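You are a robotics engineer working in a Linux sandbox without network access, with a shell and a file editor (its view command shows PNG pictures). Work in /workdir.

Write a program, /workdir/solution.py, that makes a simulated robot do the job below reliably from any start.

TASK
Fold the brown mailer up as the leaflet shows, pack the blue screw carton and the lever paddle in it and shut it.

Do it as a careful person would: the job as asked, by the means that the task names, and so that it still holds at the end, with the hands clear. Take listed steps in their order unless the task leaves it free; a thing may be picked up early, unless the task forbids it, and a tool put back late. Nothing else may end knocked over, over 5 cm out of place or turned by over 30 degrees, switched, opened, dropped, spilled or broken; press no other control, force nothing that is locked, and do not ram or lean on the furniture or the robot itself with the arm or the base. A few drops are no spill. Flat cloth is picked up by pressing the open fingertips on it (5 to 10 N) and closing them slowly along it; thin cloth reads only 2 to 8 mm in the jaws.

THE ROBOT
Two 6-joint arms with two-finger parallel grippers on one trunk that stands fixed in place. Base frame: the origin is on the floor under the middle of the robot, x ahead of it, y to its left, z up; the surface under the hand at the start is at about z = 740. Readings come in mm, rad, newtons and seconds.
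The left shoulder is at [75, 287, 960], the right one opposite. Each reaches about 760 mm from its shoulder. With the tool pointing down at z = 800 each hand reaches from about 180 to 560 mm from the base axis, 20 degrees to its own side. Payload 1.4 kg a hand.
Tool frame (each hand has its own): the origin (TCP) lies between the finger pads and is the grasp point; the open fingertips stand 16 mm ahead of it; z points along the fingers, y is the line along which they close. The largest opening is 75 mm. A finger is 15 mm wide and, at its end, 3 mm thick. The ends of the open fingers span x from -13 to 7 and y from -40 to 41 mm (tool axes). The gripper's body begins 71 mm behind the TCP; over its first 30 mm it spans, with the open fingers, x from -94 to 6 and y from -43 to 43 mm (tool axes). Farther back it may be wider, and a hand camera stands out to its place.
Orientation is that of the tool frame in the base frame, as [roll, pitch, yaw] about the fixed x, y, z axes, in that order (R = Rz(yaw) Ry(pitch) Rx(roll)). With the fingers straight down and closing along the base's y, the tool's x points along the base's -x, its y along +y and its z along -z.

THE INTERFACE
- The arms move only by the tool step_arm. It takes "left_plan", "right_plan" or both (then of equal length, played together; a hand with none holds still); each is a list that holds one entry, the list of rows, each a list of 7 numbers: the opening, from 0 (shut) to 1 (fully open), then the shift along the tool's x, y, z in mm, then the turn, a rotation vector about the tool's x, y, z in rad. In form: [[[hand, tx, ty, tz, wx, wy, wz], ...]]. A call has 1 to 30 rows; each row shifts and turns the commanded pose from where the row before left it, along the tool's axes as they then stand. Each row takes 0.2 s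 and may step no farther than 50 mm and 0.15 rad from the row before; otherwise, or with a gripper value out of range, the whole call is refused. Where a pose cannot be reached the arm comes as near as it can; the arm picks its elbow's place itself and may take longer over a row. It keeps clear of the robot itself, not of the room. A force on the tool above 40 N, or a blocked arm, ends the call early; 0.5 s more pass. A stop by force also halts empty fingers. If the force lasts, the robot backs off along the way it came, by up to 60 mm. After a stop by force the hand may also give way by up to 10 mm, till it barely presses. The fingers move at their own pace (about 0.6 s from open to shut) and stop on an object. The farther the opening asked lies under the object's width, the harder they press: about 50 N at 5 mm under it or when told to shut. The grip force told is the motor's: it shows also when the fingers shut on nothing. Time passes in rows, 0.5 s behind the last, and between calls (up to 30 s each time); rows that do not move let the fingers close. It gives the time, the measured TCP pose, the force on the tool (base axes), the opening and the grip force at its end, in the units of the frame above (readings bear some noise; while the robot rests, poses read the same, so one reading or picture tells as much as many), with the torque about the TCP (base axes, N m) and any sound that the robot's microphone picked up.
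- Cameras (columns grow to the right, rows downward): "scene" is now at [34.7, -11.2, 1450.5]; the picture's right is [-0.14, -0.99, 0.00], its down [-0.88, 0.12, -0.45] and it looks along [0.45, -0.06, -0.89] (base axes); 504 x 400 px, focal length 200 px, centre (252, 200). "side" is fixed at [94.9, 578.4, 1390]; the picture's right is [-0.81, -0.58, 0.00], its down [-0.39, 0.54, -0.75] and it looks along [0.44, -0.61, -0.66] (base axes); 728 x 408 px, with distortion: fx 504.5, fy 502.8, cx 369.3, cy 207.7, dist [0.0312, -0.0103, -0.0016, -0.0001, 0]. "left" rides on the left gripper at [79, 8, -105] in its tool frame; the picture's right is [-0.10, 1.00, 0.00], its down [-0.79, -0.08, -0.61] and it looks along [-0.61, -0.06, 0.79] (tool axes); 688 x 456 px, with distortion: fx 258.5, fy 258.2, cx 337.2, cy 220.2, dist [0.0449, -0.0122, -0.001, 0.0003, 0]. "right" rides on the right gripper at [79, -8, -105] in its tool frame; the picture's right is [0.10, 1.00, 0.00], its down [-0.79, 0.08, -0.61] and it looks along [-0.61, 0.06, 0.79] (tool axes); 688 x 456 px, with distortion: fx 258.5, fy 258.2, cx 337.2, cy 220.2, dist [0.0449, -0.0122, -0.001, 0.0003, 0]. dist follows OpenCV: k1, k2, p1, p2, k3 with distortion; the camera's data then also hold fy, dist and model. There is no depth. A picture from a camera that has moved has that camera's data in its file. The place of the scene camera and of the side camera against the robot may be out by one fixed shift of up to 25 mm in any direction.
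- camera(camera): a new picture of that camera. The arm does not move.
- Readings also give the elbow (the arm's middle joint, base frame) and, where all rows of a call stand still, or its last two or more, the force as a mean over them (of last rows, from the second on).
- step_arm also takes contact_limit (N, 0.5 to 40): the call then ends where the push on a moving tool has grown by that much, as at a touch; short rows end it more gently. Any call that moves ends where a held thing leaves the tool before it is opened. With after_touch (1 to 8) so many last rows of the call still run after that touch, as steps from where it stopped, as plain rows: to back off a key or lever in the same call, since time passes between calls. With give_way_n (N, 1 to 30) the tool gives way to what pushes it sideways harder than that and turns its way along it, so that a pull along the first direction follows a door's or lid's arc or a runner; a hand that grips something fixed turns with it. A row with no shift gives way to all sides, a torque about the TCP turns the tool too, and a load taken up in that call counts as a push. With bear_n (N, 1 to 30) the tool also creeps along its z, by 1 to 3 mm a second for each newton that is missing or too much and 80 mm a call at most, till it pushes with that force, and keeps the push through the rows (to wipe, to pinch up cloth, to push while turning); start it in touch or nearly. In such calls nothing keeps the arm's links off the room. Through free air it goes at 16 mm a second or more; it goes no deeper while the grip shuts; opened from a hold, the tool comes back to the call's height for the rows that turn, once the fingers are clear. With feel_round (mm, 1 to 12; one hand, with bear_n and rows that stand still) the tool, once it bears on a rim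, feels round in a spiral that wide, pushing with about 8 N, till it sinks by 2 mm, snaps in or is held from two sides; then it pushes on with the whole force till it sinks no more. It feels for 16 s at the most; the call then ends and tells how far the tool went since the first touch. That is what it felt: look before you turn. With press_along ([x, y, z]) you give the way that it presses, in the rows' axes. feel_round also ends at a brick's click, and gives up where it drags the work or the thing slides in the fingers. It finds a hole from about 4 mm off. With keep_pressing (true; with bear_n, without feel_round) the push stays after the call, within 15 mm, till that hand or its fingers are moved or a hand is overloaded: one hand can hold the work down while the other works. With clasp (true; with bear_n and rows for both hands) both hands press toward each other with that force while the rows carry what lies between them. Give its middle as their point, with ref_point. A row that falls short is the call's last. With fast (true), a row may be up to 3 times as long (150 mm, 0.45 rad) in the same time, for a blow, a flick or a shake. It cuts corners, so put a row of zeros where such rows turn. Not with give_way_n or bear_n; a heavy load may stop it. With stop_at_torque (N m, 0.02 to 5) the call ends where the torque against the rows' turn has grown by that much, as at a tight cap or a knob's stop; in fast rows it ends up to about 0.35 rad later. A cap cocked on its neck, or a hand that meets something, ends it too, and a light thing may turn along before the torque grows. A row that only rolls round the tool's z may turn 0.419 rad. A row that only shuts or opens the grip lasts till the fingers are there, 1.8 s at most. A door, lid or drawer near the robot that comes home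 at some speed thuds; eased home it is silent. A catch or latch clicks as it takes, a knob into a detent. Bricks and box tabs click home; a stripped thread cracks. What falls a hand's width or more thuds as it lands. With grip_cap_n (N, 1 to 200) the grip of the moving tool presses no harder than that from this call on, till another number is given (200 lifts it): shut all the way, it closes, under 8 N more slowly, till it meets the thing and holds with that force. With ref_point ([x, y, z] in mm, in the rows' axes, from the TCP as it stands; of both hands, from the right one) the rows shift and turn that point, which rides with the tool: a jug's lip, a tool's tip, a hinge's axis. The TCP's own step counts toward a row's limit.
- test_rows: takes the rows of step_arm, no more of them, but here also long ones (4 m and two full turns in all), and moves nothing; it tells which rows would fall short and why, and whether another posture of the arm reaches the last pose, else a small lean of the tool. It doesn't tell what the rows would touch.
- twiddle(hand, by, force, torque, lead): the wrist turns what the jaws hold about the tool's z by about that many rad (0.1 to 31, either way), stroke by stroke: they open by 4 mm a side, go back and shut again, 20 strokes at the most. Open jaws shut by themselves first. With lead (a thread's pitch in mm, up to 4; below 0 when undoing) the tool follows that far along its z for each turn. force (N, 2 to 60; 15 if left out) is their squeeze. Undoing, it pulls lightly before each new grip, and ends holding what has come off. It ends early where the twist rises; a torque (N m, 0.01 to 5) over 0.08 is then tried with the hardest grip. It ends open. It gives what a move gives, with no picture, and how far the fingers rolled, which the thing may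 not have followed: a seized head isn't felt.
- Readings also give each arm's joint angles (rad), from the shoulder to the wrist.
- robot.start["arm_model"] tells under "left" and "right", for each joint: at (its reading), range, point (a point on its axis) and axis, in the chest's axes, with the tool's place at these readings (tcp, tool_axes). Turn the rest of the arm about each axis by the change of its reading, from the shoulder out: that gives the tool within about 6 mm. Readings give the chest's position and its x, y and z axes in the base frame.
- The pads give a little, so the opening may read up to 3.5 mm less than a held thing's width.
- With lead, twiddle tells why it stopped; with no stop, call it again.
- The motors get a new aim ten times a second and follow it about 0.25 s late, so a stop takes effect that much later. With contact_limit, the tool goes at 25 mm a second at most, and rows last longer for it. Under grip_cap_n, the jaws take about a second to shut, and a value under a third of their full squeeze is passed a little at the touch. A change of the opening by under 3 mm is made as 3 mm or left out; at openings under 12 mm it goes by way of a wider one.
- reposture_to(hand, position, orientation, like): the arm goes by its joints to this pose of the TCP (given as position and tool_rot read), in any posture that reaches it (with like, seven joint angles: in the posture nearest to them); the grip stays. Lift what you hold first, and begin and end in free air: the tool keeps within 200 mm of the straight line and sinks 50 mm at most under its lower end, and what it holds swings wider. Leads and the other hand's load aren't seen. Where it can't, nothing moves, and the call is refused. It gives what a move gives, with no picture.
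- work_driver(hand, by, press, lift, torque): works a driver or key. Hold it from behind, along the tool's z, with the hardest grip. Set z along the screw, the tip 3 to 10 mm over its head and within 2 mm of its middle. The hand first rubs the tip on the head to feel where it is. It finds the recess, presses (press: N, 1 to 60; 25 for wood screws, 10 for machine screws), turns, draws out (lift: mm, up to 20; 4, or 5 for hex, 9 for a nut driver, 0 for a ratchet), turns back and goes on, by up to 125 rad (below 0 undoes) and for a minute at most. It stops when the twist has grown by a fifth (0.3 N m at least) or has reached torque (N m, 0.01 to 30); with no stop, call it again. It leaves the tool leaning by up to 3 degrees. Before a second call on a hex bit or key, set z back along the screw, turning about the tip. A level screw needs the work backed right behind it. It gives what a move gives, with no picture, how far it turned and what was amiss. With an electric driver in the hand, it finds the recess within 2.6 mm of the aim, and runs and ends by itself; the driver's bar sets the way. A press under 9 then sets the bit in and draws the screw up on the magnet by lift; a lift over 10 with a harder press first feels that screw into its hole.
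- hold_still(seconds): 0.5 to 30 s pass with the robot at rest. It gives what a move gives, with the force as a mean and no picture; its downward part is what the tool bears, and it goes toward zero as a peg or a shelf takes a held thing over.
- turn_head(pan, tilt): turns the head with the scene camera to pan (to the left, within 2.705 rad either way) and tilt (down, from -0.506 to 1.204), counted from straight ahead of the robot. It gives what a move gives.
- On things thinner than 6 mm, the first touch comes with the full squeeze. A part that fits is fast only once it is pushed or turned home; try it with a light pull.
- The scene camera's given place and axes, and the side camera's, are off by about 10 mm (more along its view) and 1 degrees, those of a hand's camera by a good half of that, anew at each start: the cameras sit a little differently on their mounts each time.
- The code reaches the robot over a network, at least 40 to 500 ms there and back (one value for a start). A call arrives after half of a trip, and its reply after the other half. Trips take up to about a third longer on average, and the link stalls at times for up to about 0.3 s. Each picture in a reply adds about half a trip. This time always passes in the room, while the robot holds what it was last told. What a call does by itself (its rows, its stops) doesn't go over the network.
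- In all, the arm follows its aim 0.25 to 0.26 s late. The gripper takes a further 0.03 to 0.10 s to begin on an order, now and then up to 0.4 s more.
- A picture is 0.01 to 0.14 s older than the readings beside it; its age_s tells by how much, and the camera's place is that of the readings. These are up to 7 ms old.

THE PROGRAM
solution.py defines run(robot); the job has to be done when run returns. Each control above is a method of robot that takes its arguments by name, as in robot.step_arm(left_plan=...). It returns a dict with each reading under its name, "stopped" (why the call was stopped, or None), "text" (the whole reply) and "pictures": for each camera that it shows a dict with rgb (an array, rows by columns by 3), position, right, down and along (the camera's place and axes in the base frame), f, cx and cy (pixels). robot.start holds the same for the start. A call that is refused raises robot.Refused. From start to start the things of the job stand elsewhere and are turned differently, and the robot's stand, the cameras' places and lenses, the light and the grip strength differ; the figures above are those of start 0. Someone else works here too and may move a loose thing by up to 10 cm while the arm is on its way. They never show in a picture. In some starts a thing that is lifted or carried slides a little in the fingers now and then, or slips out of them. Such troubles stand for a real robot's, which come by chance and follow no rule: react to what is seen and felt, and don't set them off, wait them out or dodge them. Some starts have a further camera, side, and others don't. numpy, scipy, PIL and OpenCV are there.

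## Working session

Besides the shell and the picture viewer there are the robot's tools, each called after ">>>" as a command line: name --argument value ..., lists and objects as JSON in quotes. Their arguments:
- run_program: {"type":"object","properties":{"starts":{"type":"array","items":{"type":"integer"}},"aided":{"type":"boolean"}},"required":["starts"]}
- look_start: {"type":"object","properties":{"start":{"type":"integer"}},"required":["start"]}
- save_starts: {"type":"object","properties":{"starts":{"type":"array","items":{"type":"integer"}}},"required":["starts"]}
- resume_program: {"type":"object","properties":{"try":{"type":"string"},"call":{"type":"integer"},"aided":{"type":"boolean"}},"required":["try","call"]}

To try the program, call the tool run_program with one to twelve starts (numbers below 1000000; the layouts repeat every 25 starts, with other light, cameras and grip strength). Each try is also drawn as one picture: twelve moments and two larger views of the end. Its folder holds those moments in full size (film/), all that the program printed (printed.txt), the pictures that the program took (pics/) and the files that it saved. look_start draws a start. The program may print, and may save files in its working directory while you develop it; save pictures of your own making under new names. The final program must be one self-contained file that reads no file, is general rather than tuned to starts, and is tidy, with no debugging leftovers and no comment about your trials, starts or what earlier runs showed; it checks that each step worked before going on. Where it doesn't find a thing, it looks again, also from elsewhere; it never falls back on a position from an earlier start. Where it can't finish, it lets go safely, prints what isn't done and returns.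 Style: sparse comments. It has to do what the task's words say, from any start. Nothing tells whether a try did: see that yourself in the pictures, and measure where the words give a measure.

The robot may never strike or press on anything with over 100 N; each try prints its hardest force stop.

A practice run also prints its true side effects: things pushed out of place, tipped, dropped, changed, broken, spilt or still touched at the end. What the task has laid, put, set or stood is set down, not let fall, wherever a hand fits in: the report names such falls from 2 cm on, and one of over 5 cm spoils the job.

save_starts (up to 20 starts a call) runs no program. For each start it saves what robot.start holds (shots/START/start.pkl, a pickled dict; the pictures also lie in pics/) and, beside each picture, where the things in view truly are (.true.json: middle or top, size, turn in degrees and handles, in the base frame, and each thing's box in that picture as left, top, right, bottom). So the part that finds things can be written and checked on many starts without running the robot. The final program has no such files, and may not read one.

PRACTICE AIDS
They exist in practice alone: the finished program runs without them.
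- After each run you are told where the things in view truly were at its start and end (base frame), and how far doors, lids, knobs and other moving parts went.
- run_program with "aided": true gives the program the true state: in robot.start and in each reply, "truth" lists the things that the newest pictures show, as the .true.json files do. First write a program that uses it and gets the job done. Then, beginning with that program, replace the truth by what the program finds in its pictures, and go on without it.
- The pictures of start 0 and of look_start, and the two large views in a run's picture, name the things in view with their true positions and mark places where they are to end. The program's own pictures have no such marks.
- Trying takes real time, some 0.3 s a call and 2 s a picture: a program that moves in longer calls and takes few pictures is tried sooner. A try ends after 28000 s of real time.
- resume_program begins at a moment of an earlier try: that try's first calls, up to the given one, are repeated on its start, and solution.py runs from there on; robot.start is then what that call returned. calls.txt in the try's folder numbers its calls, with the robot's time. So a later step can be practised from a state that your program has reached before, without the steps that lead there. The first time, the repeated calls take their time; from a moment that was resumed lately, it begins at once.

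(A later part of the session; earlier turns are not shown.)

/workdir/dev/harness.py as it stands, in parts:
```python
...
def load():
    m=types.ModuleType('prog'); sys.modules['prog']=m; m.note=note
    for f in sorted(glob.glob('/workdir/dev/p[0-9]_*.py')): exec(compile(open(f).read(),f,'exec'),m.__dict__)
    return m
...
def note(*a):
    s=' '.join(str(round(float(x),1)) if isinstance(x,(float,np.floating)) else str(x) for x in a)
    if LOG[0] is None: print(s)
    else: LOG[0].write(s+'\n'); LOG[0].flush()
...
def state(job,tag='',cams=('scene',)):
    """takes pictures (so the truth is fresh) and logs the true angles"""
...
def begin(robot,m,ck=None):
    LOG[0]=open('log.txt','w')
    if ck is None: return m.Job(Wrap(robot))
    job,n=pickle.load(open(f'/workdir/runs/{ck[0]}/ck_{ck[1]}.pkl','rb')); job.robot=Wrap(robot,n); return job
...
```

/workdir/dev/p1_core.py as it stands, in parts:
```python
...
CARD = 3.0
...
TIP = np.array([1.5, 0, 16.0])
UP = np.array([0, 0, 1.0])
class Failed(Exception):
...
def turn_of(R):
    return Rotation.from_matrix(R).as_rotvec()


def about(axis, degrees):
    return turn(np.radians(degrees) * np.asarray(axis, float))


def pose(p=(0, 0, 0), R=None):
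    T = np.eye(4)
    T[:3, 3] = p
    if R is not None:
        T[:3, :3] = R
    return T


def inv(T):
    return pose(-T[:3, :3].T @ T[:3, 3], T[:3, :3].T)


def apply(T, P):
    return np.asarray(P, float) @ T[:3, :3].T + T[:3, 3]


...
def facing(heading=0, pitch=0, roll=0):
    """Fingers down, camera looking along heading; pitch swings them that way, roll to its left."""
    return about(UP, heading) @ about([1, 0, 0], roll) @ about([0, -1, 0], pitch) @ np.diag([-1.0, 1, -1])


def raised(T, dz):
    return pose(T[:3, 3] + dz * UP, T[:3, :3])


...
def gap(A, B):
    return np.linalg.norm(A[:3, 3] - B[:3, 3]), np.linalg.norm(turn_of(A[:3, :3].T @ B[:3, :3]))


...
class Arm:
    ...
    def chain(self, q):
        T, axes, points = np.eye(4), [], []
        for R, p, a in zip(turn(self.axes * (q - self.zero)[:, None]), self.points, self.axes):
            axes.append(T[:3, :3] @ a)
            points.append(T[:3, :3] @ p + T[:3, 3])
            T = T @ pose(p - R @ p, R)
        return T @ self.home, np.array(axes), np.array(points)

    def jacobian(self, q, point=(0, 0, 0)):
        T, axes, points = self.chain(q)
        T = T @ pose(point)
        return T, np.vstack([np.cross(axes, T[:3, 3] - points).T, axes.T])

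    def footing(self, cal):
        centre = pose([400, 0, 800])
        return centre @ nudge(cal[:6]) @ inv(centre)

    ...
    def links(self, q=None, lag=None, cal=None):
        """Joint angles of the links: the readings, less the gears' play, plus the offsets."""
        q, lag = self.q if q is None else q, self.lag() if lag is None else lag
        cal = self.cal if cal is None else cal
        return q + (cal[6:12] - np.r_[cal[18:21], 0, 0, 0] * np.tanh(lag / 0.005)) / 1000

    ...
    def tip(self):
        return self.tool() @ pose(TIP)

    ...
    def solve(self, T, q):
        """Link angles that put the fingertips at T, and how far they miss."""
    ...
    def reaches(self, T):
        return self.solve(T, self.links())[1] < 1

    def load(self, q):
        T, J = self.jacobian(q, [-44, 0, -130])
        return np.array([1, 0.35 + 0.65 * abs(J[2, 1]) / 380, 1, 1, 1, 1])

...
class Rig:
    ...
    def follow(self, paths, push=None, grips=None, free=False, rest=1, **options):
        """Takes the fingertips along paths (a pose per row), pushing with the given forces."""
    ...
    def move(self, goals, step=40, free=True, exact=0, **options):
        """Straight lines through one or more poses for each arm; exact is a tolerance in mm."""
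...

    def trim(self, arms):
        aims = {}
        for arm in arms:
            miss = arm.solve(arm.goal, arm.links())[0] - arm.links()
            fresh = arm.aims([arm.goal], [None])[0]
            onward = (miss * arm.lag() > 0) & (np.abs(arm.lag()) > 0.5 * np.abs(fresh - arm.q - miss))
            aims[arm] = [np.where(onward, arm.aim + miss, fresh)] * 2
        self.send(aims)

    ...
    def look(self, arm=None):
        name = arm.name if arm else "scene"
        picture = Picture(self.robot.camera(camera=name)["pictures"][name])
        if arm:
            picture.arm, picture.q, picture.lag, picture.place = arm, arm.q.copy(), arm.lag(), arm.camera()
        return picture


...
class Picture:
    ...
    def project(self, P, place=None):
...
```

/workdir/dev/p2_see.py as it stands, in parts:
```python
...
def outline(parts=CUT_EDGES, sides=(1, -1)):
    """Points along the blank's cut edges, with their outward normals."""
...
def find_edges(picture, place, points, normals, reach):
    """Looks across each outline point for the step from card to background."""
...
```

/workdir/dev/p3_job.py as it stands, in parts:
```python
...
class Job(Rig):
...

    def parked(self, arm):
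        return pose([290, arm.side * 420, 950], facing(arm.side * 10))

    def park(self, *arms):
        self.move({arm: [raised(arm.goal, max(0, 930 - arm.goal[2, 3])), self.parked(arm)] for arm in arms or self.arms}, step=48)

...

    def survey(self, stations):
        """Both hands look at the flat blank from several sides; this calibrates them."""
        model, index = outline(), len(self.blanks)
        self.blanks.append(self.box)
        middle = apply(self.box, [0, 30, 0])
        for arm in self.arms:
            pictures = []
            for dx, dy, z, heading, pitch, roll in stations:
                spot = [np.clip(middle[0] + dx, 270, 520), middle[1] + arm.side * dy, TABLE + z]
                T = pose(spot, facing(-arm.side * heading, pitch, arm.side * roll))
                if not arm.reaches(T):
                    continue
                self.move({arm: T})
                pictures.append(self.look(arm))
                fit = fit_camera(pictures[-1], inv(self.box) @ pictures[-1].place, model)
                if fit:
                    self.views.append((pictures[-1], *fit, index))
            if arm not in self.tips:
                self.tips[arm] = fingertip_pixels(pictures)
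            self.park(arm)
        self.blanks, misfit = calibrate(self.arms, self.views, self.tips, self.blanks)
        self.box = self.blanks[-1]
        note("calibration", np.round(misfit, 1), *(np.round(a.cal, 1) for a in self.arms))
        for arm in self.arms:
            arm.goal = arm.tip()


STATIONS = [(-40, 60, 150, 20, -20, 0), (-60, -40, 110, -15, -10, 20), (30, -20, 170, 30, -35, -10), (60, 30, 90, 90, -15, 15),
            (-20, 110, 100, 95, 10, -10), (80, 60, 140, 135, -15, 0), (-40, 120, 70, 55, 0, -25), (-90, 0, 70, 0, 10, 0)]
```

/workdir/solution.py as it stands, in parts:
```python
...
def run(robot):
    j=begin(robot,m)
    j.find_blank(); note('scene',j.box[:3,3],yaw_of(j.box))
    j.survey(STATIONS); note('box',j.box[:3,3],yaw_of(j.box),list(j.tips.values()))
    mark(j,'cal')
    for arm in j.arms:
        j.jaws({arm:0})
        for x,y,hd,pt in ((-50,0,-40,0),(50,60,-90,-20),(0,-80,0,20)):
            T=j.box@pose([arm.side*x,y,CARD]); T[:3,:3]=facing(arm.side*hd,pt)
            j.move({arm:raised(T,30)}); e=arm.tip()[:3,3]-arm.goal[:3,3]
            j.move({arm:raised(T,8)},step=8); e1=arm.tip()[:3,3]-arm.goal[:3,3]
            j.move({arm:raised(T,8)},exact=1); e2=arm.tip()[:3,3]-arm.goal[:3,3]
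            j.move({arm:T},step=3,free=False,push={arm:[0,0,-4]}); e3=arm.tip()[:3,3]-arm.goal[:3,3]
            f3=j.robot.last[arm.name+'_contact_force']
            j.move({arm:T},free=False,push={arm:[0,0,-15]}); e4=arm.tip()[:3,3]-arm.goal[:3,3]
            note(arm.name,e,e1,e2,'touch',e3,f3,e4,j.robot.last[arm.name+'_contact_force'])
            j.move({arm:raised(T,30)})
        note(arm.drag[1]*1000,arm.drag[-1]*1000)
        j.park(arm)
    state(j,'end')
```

```bash
cd /workdir; cat > last.sh <<'E'
#!/bin/bash
d=$(ls -d /workdir/runs/* | tail -1); echo $d; cat $d/log.txt; tail -1 $d/calls.txt; for f in $d/sheet*.jpg; do [ -f $f ] && cp $f /workdir/v/; done; true
E
chmod +x last.sh; ./last.sh
```

```text
/workdir/runs/007_start8
scene [414.  -28.1 740. ] -78.9
Traceback (most recent call last):
  File "/workdir/dev/harness.py", line 64, in run
    try: f(robot)
         ~^^^^^^^
  File "solution.py", line 8, in run
    j.survey(STATIONS); note('box',j.box[:3,3],yaw_of(j.box),list(j.tips.values()))
    ~~~~~~~~^^^^^^^^^^
  File "/workdir/dev/p3_job.py", line 40, in survey
    self.move({arm: T})
    ~~~~~~~~~^^^^^^^^^^
  File "/workdir/dev/p1_core.py", line 274, in move
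    self.follow(paths, free=free, **options)
    ~~~~~~~~~~~^^^^^^^^^^^^^^^^^^^^^^^^^^^^^
  File "/workdir/dev/p1_core.py", line 254, in follow
    aims[arm] = arm.aims(path, forces)
                ~~~~~~~~^^^^^^^^^^^^^^
  File "/workdir/dev/p1_core.py", line 182, in aims
    raise Failed(f"the {self.name} hand cannot reach {np.round(T[:3, 3])}")
prog.Failed: the right hand cannot reach [ 481. -102.  857.]

real s 29.8
16 31.1 s camera
```

```bash
cd /workdir/dev; python3 - <<'E'
s=open('p1_core.py').read()
s=s.replace('''    def trim(self, arms):''','''    def travel(self, goals, **options):
        """Goes by the joints, rising on the way where the fingertips would dip."""
        paths = {}
        for arm, poses in goals.items():
            paths[arm], start = [], arm.goal
            a = arm.solve(start, arm.links())[0]
            for end in poses if isinstance(poses, list) else [poses]:
                b = arm.solve(end, a)[0]
                distance, angle = gap(start, end)
                count = 1 + int(max(distance / 40, angle / 0.125))
                for t in np.arange(1, count) / count:
                    T = arm.footing(arm.cal) @ arm.chain(a + (b - a) * t)[0] @ pose(TIP)
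                    lifted = raised(T, max(0, min(start[2, 3], end[2, 3]) - T[2, 3]))
                    paths[arm].append(lifted if arm.solve(lifted, a + (b - a) * t)[1] < 5 else T)
                paths[arm].append(end)
                a, start = b, end
        self.follow(paths, free=True, **options)

    def trim(self, arms):''')
open('p1_core.py','w').write(s)
s=open('p3_job.py').read()
s=s.replace("self.move({arm: [raised(arm.goal, max(0, 930 - arm.goal[2, 3])), self.parked(arm)] for arm in arms or self.arms}, step=48)","self.travel({arm: [raised(arm.goal, max(0, 900 - arm.goal[2, 3])), self.parked(arm)] for arm in arms or self.arms})")
s=s.replace("self.move({arm: T})","self.travel({arm: T})")
open('p3_job.py','w').write(s)
E
sed -i 's/j.move({arm:raised(T,30)}); e=/j.travel({arm:raised(T,30)}); e=/' ../solution.py
```

```text
(no output)
```

>>> run_program --starts '[8]' --aided true

```text
start 8: the program ran to its end; ended at 60 s after 31 calls; force stops 0; side effects: none; picture: runs/008_start8/film.png
truly, at the start (base frame, mm): brown mailer middle [426.0, -13.0, 741.0], turned -79.0 degrees; blue screw carton middle [332.0, 430.0, 750.0], turned -137.0 degrees; brown mailer inside top [430.0, -12.0, 743.0], turned -79.0 degrees; lever paddle middle [528.0, -310.0, 748.0], turned -148.0 degrees; brown mailer left inner wall middle [388.0, 180.0, 741.0], turned to 0.0 degrees (shut 90.0, open 0.0); brown mailer right front ear middle [361.0, -143.0, 741.0], turned to -0.0 degrees (shut 90.0, open 0.0); brown mailer left wall top middle [395.0, 146.0, 741.0], turned to 0.0 degrees (shut 90.0, open 0.0); brown mailer left outer wall middle [402.0, 111.0, 741.0], turned to -0.0 degrees (shut 90.0, open 0.0); brown mailer front wall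 middle [339.0, -30.0, 741.0], turned to 0.0 degrees (shut 90.0, open 0.0); brown mailer left front ear middle [318.0, 83.0, 741.0], turned to -0.0 degrees (shut 90.0, open 0.0); brown mailer right outer wall middle [450.0, -137.0, 741.0], turned to -0.0 degrees (shut 90.0, open 0.0); brown mailer right wall top middle [456.0, -172.0, 741.0], turned to 0.0 degrees (shut 90.0, open 0.0); brown mailer left back ear middle [490.0, 116.0, 741.0], turned to 0.0 degrees (shut 90.0, open 0.0); brown mailer right inner wall middle [463.0, -207.0, 741.0], turned to 0.0 degrees (shut 90.0, open 0.0); brown mailer right back ear middle [534.0, -109.0, 741.0], turned to 0.0 degrees (shut 90.0, open 0.0); brown mailer back wall middle [513.0, 4.0, 741.0], turned to -0.0 degrees (shut 90.0, open 0.0)
truly, at the end (base frame, mm): brown mailer middle [426.0, -13.0, 741.0], turned -79.0 degrees; blue screw carton middle [332.0, 430.0, 750.0], turned -137.0 degrees; brown mailer inside top [430.0, -12.0, 743.0], turned -79.0 degrees; lever paddle middle [528.0, -310.0, 748.0], turned -148.0 degrees; brown mailer left outer wall middle [402.0, 111.0, 742.0], turned to 0.0 degrees (shut 90.0, open 0.0); brown mailer back wall middle [513.0, 4.0, 741.0], turned to -0.0 degrees (shut 90.0, open 0.0); brown mailer front wall middle [339.0, -30.0, 742.0], turned to 0.0 degrees (shut 90.0, open 0.0); brown mailer left back ear middle [490.0, 116.0, 742.0], turned to 0.0 degrees (shut 90.0, open 0.0); brown mailer left front ear middle [318.0, 83.0, 742.0], turned to 0.0 degrees (shut 90.0, open 0.0); brown mailer left wall top middle [395.0, 146.0, 742.0], turned to -0.0 degrees (shut 90.0, open 0.0); brown mailer left inner wall middle [388.0, 180.0, 742.0], turned to -0.0 degrees (shut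 90.0, open 0.0); brown mailer right outer wall middle [450.0, -137.0, 741.0], turned to -0.0 degrees (shut 90.0, open 0.0); brown mailer lid middle [599.0, 20.0, 741.0], turned to -0.0 degrees (shut 90.0, open 0.0); brown mailer left lid wing middle [579.0, 124.0, 741.0], turned to 0.0 degrees (shut 90.0, open 0.0); brown mailer right back ear middle [534.0, -109.0, 741.0], turned to -0.0 degrees (shut 90.0, open 0.0); brown mailer right front ear middle [362.0, -143.0, 742.0], turned to -0.0 degrees (shut 90.0, open 0.0)
truly, parts that move: brown mailer left inner wall turns from 90 (shut) to 0 (open) degrees: 0 at the start, 0 to 0 on the way, -0 at the end; brown mailer right front ear turns from 90 (shut) to 0 (open) degrees: -0 at the start, -0 to -0 on the way, -0 at the end; brown mailer left wall top turns from 90 (shut) to 0 (open) degrees: 0 at the start, 0 to 0 on the way, -0 at the end; brown mailer left outer wall turns from 90 (shut) to 0 (open) degrees: -0 at the start, -0 to -0 on the way, 0 at the end; brown mailer front wall turns from 90 (shut) to 0 (open) degrees: 0 at the start, 0 to 0 on the way, 0 at the end; brown mailer left front ear turns from 90 (shut) to 0 (open) degrees: -0 at the start, -0 to -0 on the way, 0 at the end; brown mailer right outer wall turns from 90 (shut) to 0 (open) degrees: -0 at the start, -0 to -0 on the way, -0 at the end; brown mailer right wall top turns from 90 (shut) to 0 (open) degrees: 0 at the start, 0 to 0 on the way, 0 at the end
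```

```bash
/workdir/last.sh
```

```text
/workdir/runs/008_start8
scene [414.  -28.2 740. ] -78.9
calibration [ 1.2  1.1  0.9 27.9  4.1  4.3  5.6] [-5.1 -0.4 -1.  -0.3 -0.6 -7.7  9.5  1.3  1.   0.2 -1.3 -9.7 -2.8  3.5 -8.6 -3.1 -5.3  6.8  3.7  3.2  0. ] [  4.1 -10.7   7.3  -8.1   8.3   7.5   2.5   9.6  13.1  14.6  -3.1  -6.8   0.3   4.1  10.3  -1.    2.2  -6.9   4.4  -4.4 -10.6]
box [415.2 -16.3 740. ] -79.1 [array([[274.6, 193.5],
       [411.2, 181.4]]), array([[257. , 175.6],
       [413.5, 190.4]])]
== checkpoint cal call 21 t 43.2
left [-5.6 -2.6 -2.4] [1.7 2.2 3.7] [-1.1  1.2 -1.9] touch [-1.7  1.6 -0.5] [2.8, -2.8, 9.0] [-1.5  2.2 -0.5] [7.9, -6.2, 11.1]
Traceback (most recent call last):
  File "/workdir/dev/harness.py", line 64, in run
    try: f(robot)
         ~^^^^^^^
  File "solution.py", line 14, in run
    j.travel({arm:raised(T,30)}); e=arm.tip()[:3,3]-arm.goal[:3,3]
    ~~~~~~~~^^^^^^^^^^^^^^^^^^^^
  File "/workdir/dev/p1_core.py", line 297, in travel
    self.follow(paths, free=True, **options)
    ~~~~~~~~~~~^^^^^^^^^^^^^^^^^^^^^^^^^^^^^
  File "/workdir/dev/p1_core.py", line 254, in follow
    aims[arm] = arm.aims(path, forces)
                ~~~~~~~~^^^^^^^^^^^^^^
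  File "/workdir/dev/p1_core.py", line 182, in aims
    raise Failed(f"the {self.name} hand cannot reach {np.round(T[:3, 3])}")
prog.Failed: the left hand cannot reach [484. -54. 773.]

real s 61.2
31 60.1 s step_arm
```

```bash
cd /workdir/dev; cat > reach.py <<'E'
from harness import *
m=load(); globals().update({k:v for k,v in m.__dict__.items() if k[0]!='_'})
st=pickle.load(open('../shots/8/start.pkl','rb')); a=Arm('left',st)
print('radial pitch range (deg, + = fingers outward) by radius of tip from the arm base (60,300) and height over table')
for z in (0,65,130,200):
    out=[]
    for r in range(200,720,50):
        ok=[]
        q=a.zero.copy()
        for p in range(-60,91,5):
            T=pose([60+r*.8,300-r*.6,TABLE+z],facing(-36.9,p)); qq,e=a.solve(T,np.array([.64,.5,1.5,1,1.57,0]))
            if e<1: ok.append(p)
        out.append(f'{r}:{min(ok)}..{max(ok)}' if ok else f'{r}:-')
    print(z,' '.join(out))
E
python3 reach.py
```

```text
radial pitch range (deg, + = fingers outward) by radius of tip from the arm base (60,300) and height over table
0 200:-55..25 250:-45..40 300:-35..55 350:-25..60 400:-15..65 450:-5..70 500:5..75 550:15..80 600:25..85 650:40..90 700:50..90
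65 200:-50..35 250:-40..45 300:-30..55 350:-20..65 400:-15..70 450:-5..75 500:5..80 550:20..85 600:30..90 650:40..90 700:50..90
130 200:-40..50 250:-30..55 300:-20..60 350:-15..70 400:-5..80 450:0..80 500:10..85 550:20..90 600:30..90 650:45..90 700:55..90
200 200:-20..65 250:-15..70 300:-10..75 350:-5..80 400:5..90 450:10..90 500:20..90 550:25..90 600:35..90 650:50..90 700:60..90
```

```bash
cd /workdir/dev
python3 - <<'E'
s=open('p1_core.py').read()
s=s.replace('''    def load(self, q):''','''    def bearing(self, spot):
        d = np.asarray(spot)[:2] - self.points[0, :2]
        return np.degrees(np.arctan2(d[1], d[0]))

    def leaning(self, spot, heading, lean=0, sway=0):
        """A pose with the fingers leant away from the shoulder, and further if the reach needs it."""
        out = about(UP, self.bearing(spot))
        for extra in range(0, 70, 3):
            T = pose(spot, out @ about([1, 0, 0], sway) @ about([0, -1, 0], lean + extra) @ out.T @ facing(heading))
            if self.reaches(T):
                return T
        raise Failed(f"the {self.name} hand cannot reach {np.round(spot)}")

    def load(self, q):''')
open('p1_core.py','w').write(s)
s=open('p3_job.py').read()
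a=s.index("        middle = apply(self.box"); b=s.index("                self.travel({arm: T})")
s=s[:a]+'''        middle = apply(self.box, [0, 50, 0])
        for arm in self.arms:
            pictures = []
            for station in stations:
                T = self.viewpoint(arm, middle, *station)
'''+s[b:]
s=s.replace('''    def survey(self''','''    def viewpoint(self, arm, target, height, swing, lean, sway):
        """A pose from which the hand's camera sees the target above its own fingers."""
        spot = target + height * UP
        for _ in range(4):
            T = arm.leaning(spot, arm.bearing(spot) + arm.side * swing, lean, arm.side * sway)
            camera = T @ pose(-TIP) @ arm.mount
            ray = camera[:3, :3] @ [0, -0.3, 1]
            spot = spot + 0.8 * (target - camera[:3, 3] - ray * (target[2] - camera[2, 3]) / ray[2])
            spot[0] = max(spot[0], 260)
        return T

    def survey(self''')
s=s[:s.index("STATIONS")]+'''STATIONS = [(150, 0, 0, 0), (120, 50, 5, -20), (130, 95, 10, 10), (70, 30, 25, 15), (100, -20, -10, -20),
            (140, -60, 10, 15), (90, -95, 20, -10), (60, -40, 30, 0)]
'''
open('p3_job.py','w').write(s)
E
cat > t1.py <<'E'
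from harness import *
m=load(); globals().update({k:v for k,v in m.__dict__.items() if k[0]!='_'})
j,n=pickle.load(open('../runs/008_start8/ck_cal.pkl','rb'))
ims=[]
for arm in j.arms[:1]:
  for st in STATIONS:
    t=time.time(); T=j.viewpoint(arm,apply(j.box,[0,50,0]),*st); p=j.views[0][0]
    uv=p.project(apply(j.box,outline()[0]),T@pose(-TIP)@arm.mount); vis=(uv[:,0]>0)&(uv[:,0]<688)&(uv[:,1]>0)&(uv[:,1]<456)&~((uv[:,1]>260)&(abs(uv[:,0]-340)<180))
    print(st,T[:3,3],arm.solve(T,arm.links())[0].round(2).tolist(),vis.sum(),round(time.time()-t,2))
for p,place,info,i in j.views:
    im=p.rgb.copy(); e=find_edges(p,place,*outline(),3)
    for u,v in p.project(outline()[0],place): cv2.circle(im,(int(u),int(v)),1,(255,0,0))
    for u,v in e[1]: cv2.circle(im,(int(u),int(v)),1,(0,255,0))
    ims.append(cv2.resize(im,None,fx=.7,fy=.7))
ims+=[ims[0]*0]
cv2.imwrite('../v/a.jpg',np.vstack([np.hstack(ims[:4]),np.hstack(ims[4:8])])[:,:,::-1])
E
python3 t1.py
```

```text
(150, 0, 0, 0) [431.1  20.7 890. ] [0.64, 0.97, 0.67, 1.39, 1.57, 0.0] 259 0.1
(120, 50, 5, -20) [462.5  31.  860. ] [0.39, 1.11, 0.62, 1.39, 1.21, 0.7] 151 0.03
(130, 95, 10, 10) [417.  -24.7 870. ] [0.7, 0.69, 1.26, 1.01, 1.74, 1.6] 257 0.01
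(70, 30, 25, 15) [426.8  -0.9 810. ] [0.74, 0.65, 1.62, 0.44, 1.83, 0.46] 232 0.01
(100, -20, -10, -20) [469.7  37.9 840. ] [0.47, 1.19, 0.48, 1.42, 1.22, -0.42] 213 0.21
(140, -60, 10, 15) [427.6   3.3 880. ] [0.85, 0.82, 1.06, 1.13, 1.86, -0.91] 151 0.01
(90, -95, 20, -10) [450.2  30.4 830. ] [0.63, 0.55, 1.7, 0.52, 1.42, -1.56] 136 0.01
(60, -40, 30, 0) [437.4   8.7 800. ] [0.72, 0.61, 1.77, 0.24, 1.61, -0.64] 141 0.01
```

View /workdir/v/a.jpg

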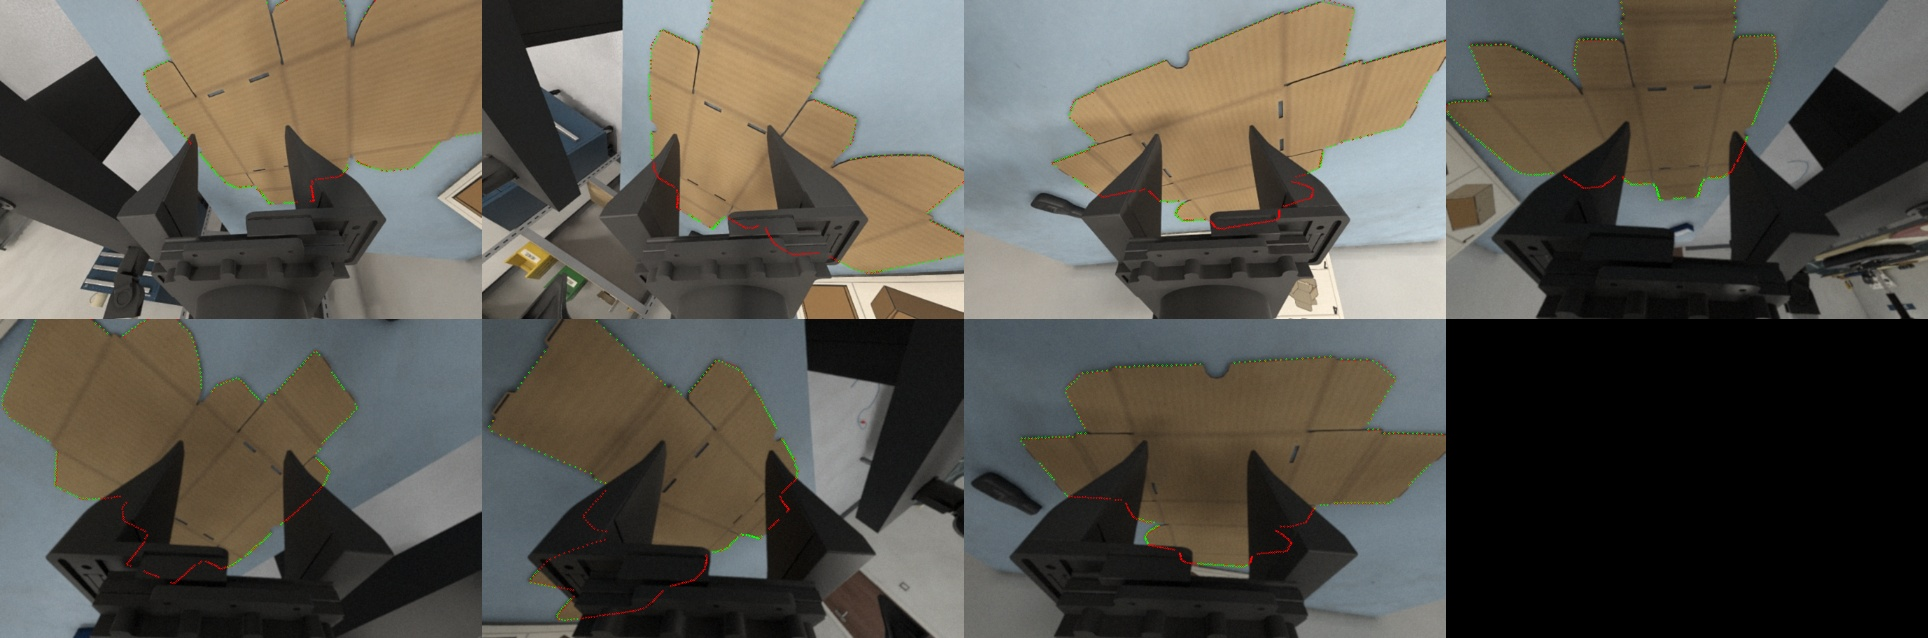

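```bash
cd /workdir/dev; python3 - <<'E'
s=open('p1_core.py').read()
s=s.replace('''        if arm:
            picture.arm''','''        if arm:
            off = gap(arm.chain(arm.q)[0] @ arm.mount, picture.place)
            if off[0] > 1.5:
                note("moved since reading", off)
            picture.arm''')
open('p1_core.py','w').write(s)
s=open('p3_job.py').read()
s=s.replace('''            for station in stations:
                T = self.viewpoint(arm, middle, *station)''','''            for dx, dy, *station in stations:
                T = self.viewpoint(arm, middle + [dx, arm.side * dy, 0], *station)''')
s=s[:s.index("STATIONS")]+'''STATIONS = [(-60, 110, 150, 0, 0, 0), (-40, 60, 110, 50, 5, -20), (0, 30, 130, 95, 10, 10), (0, -40, 70, 30, 25, 15),
            (-70, 0, 100, -20, -10, -10), (-30, 30, 140, -60, 10, 15), (20, 90, 90, -95, 20, -10), (-40, 120, 60, -20, 30, 0),
            (-90, 20, 60, -50, 5, 15)]
'''
open('p3_job.py','w').write(s)
s=open('../solution.py').read()
s=s.replace("T=j.box@pose([arm.side*x,y,CARD]); T[:3,:3]=facing(arm.side*hd,pt)","T=arm.leaning(apply(j.box,[arm.side*x,y,CARD]),arm.side*hd,pt)").replace("((-50,0,-40,0),(50,60,-90,-20),(0,-80,0,20))","((-50,0,-40,0),(-150,0,0,0),(0,-80,-90,10))")
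open('../solution.py','w').write(s)
E
```

```text
(no output)
```

>>> run_program --starts '[8]' --aided true

```text
start 8: the program ran to its end; ended at 176 s after 98 calls; force stops 0; side effects: none; picture: runs/009_start8/film.png
truly, at the start (base frame, mm): brown mailer middle [426.0, -13.0, 741.0], turned -79.0 degrees; blue screw carton middle [332.0, 430.0, 750.0], turned -137.0 degrees; brown mailer inside top [430.0, -12.0, 743.0], turned -79.0 degrees; lever paddle middle [528.0, -310.0, 748.0], turned -148.0 degrees; brown mailer left inner wall middle [388.0, 180.0, 741.0], turned to 0.0 degrees (shut 90.0, open 0.0); brown mailer right front ear middle [361.0, -143.0, 741.0], turned to -0.0 degrees (shut 90.0, open 0.0); brown mailer left wall top middle [395.0, 146.0, 741.0], turned to 0.0 degrees (shut 90.0, open 0.0); brown mailer left outer wall middle [402.0, 111.0, 741.0], turned to -0.0 degrees (shut 90.0, open 0.0); brown mailer front wall middle [339.0, -30.0, 741.0], turned to 0.0 degrees (shut 90.0, open 0.0); brown mailer left front ear middle [318.0, 83.0, 741.0], turned to -0.0 degrees (shut 90.0, open 0.0); brown mailer right outer wall middle [450.0, -137.0, 741.0], turned to -0.0 degrees (shut 90.0, open 0.0); brown mailer right wall top middle [456.0, -172.0, 741.0], turned to 0.0 degrees (shut 90.0, open 0.0); brown mailer left back ear middle [490.0, 116.0, 741.0], turned to 0.0 degrees (shut 90.0, open 0.0); brown mailer right inner wall middle [463.0, -207.0, 741.0], turned to 0.0 degrees (shut 90.0, open 0.0); brown mailer right back ear middle [534.0, -109.0, 741.0], turned to 0.0 degrees (shut 90.0, open 0.0); brown mailer back wall middle [513.0, 4.0, 741.0], turned to -0.0 degrees (shut 90.0, open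 0.0)
truly, at the end (base frame, mm): brown mailer middle [426.0, -13.0, 742.0], turned -79.0 degrees; blue screw carton middle [332.0, 430.0, 750.0], turned -137.0 degrees; brown mailer inside top [430.0, -12.0, 743.0], turned -79.0 degrees; lever paddle middle [528.0, -310.0, 748.0], turned -148.0 degrees; brown mailer left inner wall middle [388.0, 180.0, 742.0], turned to -0.0 degrees (shut 90.0, open 0.0); brown mailer right inner wall middle [463.0, -207.0, 742.0], turned to -0.0 degrees (shut 90.0, open 0.0); brown mailer right front ear middle [361.0, -143.0, 742.0], turned to 0.0 degrees (shut 90.0, open 0.0); brown mailer right wall top middle [456.0, -172.0, 742.0], turned to 0.4 degrees (shut 90.0, open 0.0); brown mailer left wall top middle [395.0, 146.0, 742.0], turned to 0.3 degrees (shut 90.0, open 0.0); brown mailer right outer wall middle [449.0, -137.0, 742.0], turned to 0.0 degrees (shut 90.0, open 0.0); brown mailer left outer wall middle [402.0, 111.0, 742.0], turned to 0.0 degrees (shut 90.0, open 0.0); brown mailer left front ear middle [318.0, 83.0, 742.0], turned to 0.0 degrees (shut 90.0, open 0.0); brown mailer left back ear middle [490.0, 116.0, 742.0], turned to 0.0 degrees (shut 90.0, open 0.0); brown mailer right back ear middle [533.0, -109.0, 742.0], turned to 0.0 degrees (shut 90.0, open 0.0)
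truly, parts that move: brown mailer left inner wall turns from 90 (shut) to 0 (open) degrees: 0 at the start, 0 to 0 on the way, -0 at the end; brown mailer right front ear turns from 90 (shut) to 0 (open) degrees: -0 at the start, -0 to -0 on the way, 0 at the end; brown mailer left wall top turns from 90 (shut) to 0 (open) degrees: 0 at the start, 0 to 0.3 on the way, 0.3 at the end; brown mailer left outer wall turns from 90 (shut) to 0 (open) degrees: -0 at the start, -0 to -0 on the way, 0 at the end; brown mailer front wall turns from 90 (shut) to 0 (open) degrees: 0 at the start, 0 to 0 on the way, -0 at the end; brown mailer left front ear turns from 90 (shut) to 0 (open) degrees: -0 at the start, -0 to -0 on the way, 0 at the end; brown mailer right outer wall turns from 90 (shut) to 0 (open) degrees: -0 at the start, -0 to -0 on the way, 0 at the end; brown mailer right wall top turns from 90 (shut) to 0 (open) degrees: 0 at the start, 0 to 0.4 on the way, 0.4 at the end
```

```bash
/workdir/last.sh
```

```text
/workdir/runs/009_start8
scene [414.1 -28.2 740. ] -78.9
moved since reading (np.float64(1.779352327912123), np.float64(0.010210888443231285))
moved since reading (np.float64(1.6661205159035113), np.float64(0.014667286623649281))
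moved since reading (np.float64(1.7216145054502745), np.float64(0.005163226661784848))
moved since reading (np.float64(1.6866718828682774), np.float64(0.004728940585887976))
moved since reading (np.float64(2.48409782014137), np.float64(0.0107779067173809))
calibration [0.9 0.6 1.5 1.4 1.  0.9 1.6 1.3 0.5 1.  0.5 1.  0.6 0.8 0.4 1.2 1.3] [ -7.6   0.6   5.5   9.5  -8.7  -0.4   8.5   5.5  17.  -12.8 -11.5 -35.   -2.9   3.4  -8.4  -3.9  -4.7   1.1   2.4   1.2   0.6] [  7.6  -0.6  -0.2  -7.5  -9.8   0.4  -8.8  -1.1  23.4  71.6 -24.  -27.2   1.3   4.3   9.4   0.3  -4.   -8.6   3.1   1.6   0.8]
box [411.2 -15.4 740. ] -79.5 [array([[274.7, 193.4],
       [411.2, 181.4]]), array([[257. , 175.6],
       [413.4, 190.3]])]
== checkpoint cal call 41 t 75.3
left [-7.4 -3.7 -3.2] [-1.   3.2 -3.3] [-1.1  1.9 -0.9] touch [-0.7 -0.7  0.5] [7.8, -4.8, 8.7] [ 0.   0.5 -0.9] [-6.5, 4.6, 17.5]
left [-1.4  0.1  0.1] [-0.8 -0.1  0.2] [ 1.4 -0.2  0.6] touch [-1.8  0.4  1.1] [0.9, 1.1, 10.4] [-0.9  1.1 -0.1] [-8.1, 4.0, 17.5]
left [ 1.4  1.4 -1.3] [ 0.2  1.6 -1.1] [ 0.1  0.9 -0. ] touch [-2.6  3.5 -0.1] [-0.2, 0.4, 8.4] [-3.1  3.6  0.1] [2.1, -1.7, 10.4]
[ 5.2 23.3 13.7 22.5 18.9 17.2] [ -4.7 -34.  -20.5 -23.  -21.1 -16.7]
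right [ 1.3  3.  -2.5] [0.1 1.6 1.3] [-0.2  0.4 -0.3] touch [ 0.8  1.1 -1.1] [1.2, 2.1, 9.5] [ 0.2  2.1 -0.9] [9.0, 7.1, 9.7]
right [-2.4 -4.5 -3.8] [-0.  -0.5  1.5] [3.8 0.8 2.1] touch [ 0.5  0.4 -1. ] [6.5, 1.2, 10.4] [ 0.6  0.4 -0.7] [8.2, 2.1, 10.1]
right [-0.8 -1.6 -2.8] [-1.  -1.5 -1.6] [-0.6 -2.4 -1.4] touch [-2.6 -2.6 -0.2] [0.6, 0.0, 9.6] [-4.1 -2.1 -2.1] [-5.5, -7.9, 15.9]
[ 4.6 23.2 16.2 23.8 17.3 16.3] [ -4.6 -22.6 -20.7 -26.2 -19.1 -16.5]
#98 end | box [426.0, -13.0, 742.0] -79.0 0 | 
real s 193.5
98 175.5 s camera
```

```bash
cd /workdir/dev
python3 - <<'E'
s=open('p1_core.py').read()
a=s.index("            off = gap(arm.chain"); b=s.index("            picture.arm, picture.q")
s=s[:a]+'''            T, J = arm.jacobian(arm.q)
            now = picture.place @ inv(arm.mount)
            arm.q = arm.q + np.linalg.solve(J, np.r_[now[:3, 3] - T[:3, 3], turn_of(now[:3, :3] @ T[:3, :3].T)])
'''+s[b:]
open('p1_core.py','w').write(s)
s=open('p3_job.py').read()
s=s.replace('''    def parked(self''','''    def at(self, x, y, z, heading=0, pitch=0, roll=0):
        """A fingertip pose in the box's frame; heading counts from the direction of the lid."""
        return self.box @ pose([x, y, z], facing(90 + heading, pitch, roll))

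    def where(self, arm):
        return apply(inv(self.box), arm.tip()[:3, 3])

    def parked(self''')
open('p3_job.py','w').write(s)
E
cat > ../solution.py <<'E'
import sys; sys.path.insert(0,'/workdir/dev')
from harness import *
m=load(); globals().update({k:v for k,v in m.__dict__.items() if k[0]!='_'})
@guard
def run(robot):
    j=begin(robot,m,('009_start8','cal')); L,R=j.left,j.right
    o=(-90,10,15)
    j.travel({R:j.at(65,35,40,0,10,20),L:j.at(-55,-138,40,*o)},grips={L:[0],R:[0]})
    j.move({R:j.at(65,35,3,0,10,20),L:j.at(-55,-138,1,*o)},step=10,free=False)
    j.move({R:R.goal},free=False,push={R:[0,0,-18]})
    def rep(t,cams=('left',)): note(t,j.where(L),j.where(R)); state(j,t,cams)
    rep('down')
    j.move({L:j.at(-55,-108,0,*o)},step=4,free=False,push={L:[0,0,-1]}); rep('pushed')
    arc=lambda a,r:j.at(-55,-56.5-r*np.cos(np.radians(a)),r*np.sin(np.radians(a)),*o)
    j.follow({L:[arc(a,51) for a in range(2,16,2)]}); rep('15')
    j.follow({L:[arc(a,51) for a in range(16,40,3)]}); rep('38',('left','side'))
    j.follow({L:[arc(a,51) for a in range(40,86,5)]}); rep('85',('left','side'))
    j.follow({L:[arc(a,60) for a in range(85,10,-10)]}); rep('released',('left','side'))
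    j.follow({L:[arc(a,51) for a in range(20,116,8)]}); rep('115',('left','side'))
    j.follow({L:[arc(a,60) for a in range(115,20,-10)]}); rep('released',('left',))
    j.robot.hold_still(seconds=10); rep('10s')
E
```

```text
(no output)
```

>>> resume_program --try "runs/009_start8" --call 41 --aided true

```text
start 8: the program ran to its end; ended at 121 s after 24 calls; force stops 0; side effects: spares is still touched; picture: runs/010_start8/film.png
truly, at the start (base frame, mm): brown mailer middle [426.0, -13.0, 741.0], turned -79.0 degrees; blue screw carton middle [332.0, 430.0, 750.0], turned -137.0 degrees; brown mailer inside top [430.0, -12.0, 743.0], turned -79.0 degrees; lever paddle middle [528.0, -310.0, 748.0], turned -148.0 degrees; brown mailer left inner wall middle [388.0, 180.0, 741.0], turned to 0.0 degrees (shut 90.0, open 0.0); brown mailer right front ear middle [361.0, -143.0, 741.0], turned to -0.0 degrees (shut 90.0, open 0.0); brown mailer left wall top middle [395.0, 146.0, 741.0], turned to 0.0 degrees (shut 90.0, open 0.0); brown mailer left outer wall middle [402.0, 111.0, 741.0], turned to -0.0 degrees (shut 90.0, open 0.0); brown mailer front wall middle [339.0, -30.0, 741.0], turned to 0.0 degrees (shut 90.0, open 0.0); brown mailer left front ear middle [318.0, 83.0, 741.0], turned to -0.0 degrees (shut 90.0, open 0.0); brown mailer right outer wall middle [450.0, -137.0, 741.0], turned to -0.0 degrees (shut 90.0, open 0.0); brown mailer right wall top middle [456.0, -172.0, 741.0], turned to 0.0 degrees (shut 90.0, open 0.0); brown mailer left back ear middle [490.0, 116.0, 741.0], turned to 0.0 degrees (shut 90.0, open 0.0); brown mailer right inner wall middle [463.0, -207.0, 741.0], turned to 0.0 degrees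 (shut 90.0, open 0.0); brown mailer right back ear middle [534.0, -109.0, 741.0], turned to 0.0 degrees (shut 90.0, open 0.0); brown mailer back wall middle [513.0, 4.0, 741.0], turned to -0.0 degrees (shut 90.0, open 0.0)
truly, at the end (base frame, mm): brown mailer middle [428.0, -12.0, 741.0], turned -80.0 degrees; blue screw carton middle [332.0, 430.0, 750.0], turned -137.0 degrees; brown mailer inside top [432.0, -11.0, 743.0], turned -80.0 degrees; lever paddle middle [528.0, -310.0, 748.0], turned -148.0 degrees; brown mailer right outer wall middle [449.0, -136.0, 741.0], turned to 0.0 degrees (shut 90.0, open 0.0); brown mailer front wall middle [341.0, -27.0, 742.0], turned to -0.0 degrees (shut 90.0, open 0.0); brown mailer right back ear middle [534.0, -111.0, 742.0], turned to 0.0 degrees (shut 90.0, open 0.0); brown mailer left front ear middle [322.0, 87.0, 742.0], turned to 0.0 degrees (shut 90.0, open 0.0); brown mailer right wall top middle [455.0, -172.0, 742.0], turned to -0.0 degrees (shut 90.0, open 0.0); brown mailer back wall middle [516.0, 3.0, 742.0], turned to 0.0 degrees (shut 90.0, open 0.0); brown mailer right front ear middle [361.0, -140.0, 742.0], turned to 0.0 degrees (shut 90.0, open 0.0); brown mailer right inner wall middle [461.0, -206.0, 742.0], turned to -0.0 degrees (shut 90.0, open 0.0); brown mailer left outer wall middle [407.0, 112.0, 742.0], turned to 0.0 degrees (shut 90.0, open 0.0); brown mailer right lid wing middle [620.0, -87.0, 742.0], turned to 0.0 degrees (shut 90.0, open 0.0); brown mailer left wall top middle [401.0, 148.0, 742.0], turned to -0.0 degrees (shut 90.0, open 0.0); brown mailer lid middle [602.0, 17.0, 742.0], turned to -0.0 degrees (shut 90.0, open 0.0)
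truly, parts that move: brown mailer left inner wall turns from 90 (shut) to 0 (open) degrees: 0 at the start, 0 to 0 on the way, 0 at the end; brown mailer right front ear turns from 90 (shut) to 0 (open) degrees: -0 at the start, -0 to -0 on the way, 0 at the end; brown mailer left wall top turns from 90 (shut) to 0 (open) degrees: 0 at the start, 0 to 0 on the way, -0 at the end; brown mailer left outer wall turns from 90 (shut) to 0 (open) degrees: -0 at the start, -0 to -0 on the way, 0 at the end; brown mailer front wall turns from 90 (shut) to 0 (open) degrees: 0 at the start, 0 to 0 on the way, -0 at the end; brown mailer left front ear turns from 90 (shut) to 0 (open) degrees: -0 at the start, -0 to -0 on the way, 0 at the end; brown mailer right outer wall turns from 90 (shut) to 0 (open) degrees: -0 at the start, -0 to -0 on the way, 0 at the end; brown mailer right wall top turns from 90 (shut) to 0 (open) degrees: 0 at the start, 0 to 0 on the way, -0 at the end
```

```bash
/workdir/last.sh
```

```text
/workdir/runs/010_start8
down [ -57.4 -137.9    2.3] [67.6 30.4 -0.5]
#45 down | box [426.0, -13.0, 741.0] -79.0 0 | 
pushed [ -57.8 -131.2    1.2] [67.5 30.4 -0.4]
#47 pushed | box [426.0, -13.0, 741.0] -79.0 0 | 
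15 [ -58.1 -107.2   12.1] [67.1 31.  -0.7]
#49 15 | box [428.0, -12.0, 741.0] -80.0 0 | 
38 [-52.1 -98.1  29.2] [67.1 31.  -0.7]
#52 38 | box [428.0, -12.0, 741.0] -80.0 0 | 
85 [-52.8 -61.2  51.7] [66.9 30.6 -0.6]
#55 85 | box [428.0, -12.0, 741.0] -80.0 0 | 
released [ -55.8 -114.    15.6] [67.5 30.9 -0.6]
#58 released | box [428.0, -12.0, 741.0] -80.0 0 | 
115 [-54.3 -41.5  49. ] [67.4 31.6 -0.2]
#61 115 | box [428.0, -12.0, 741.0] -80.0 0 | 
released [ -56.5 -110.8   23.2] [67.  31.5 -0. ]
#63 released | box [428.0, -12.0, 741.0] -80.0 0 | 
10s [ -56.5 -110.8   23.2] [67.  31.5 -0. ]
#65 10s | box [428.0, -12.0, 741.0] -80.0 0 | 
real s 136.3
65 120.2 s camera
```

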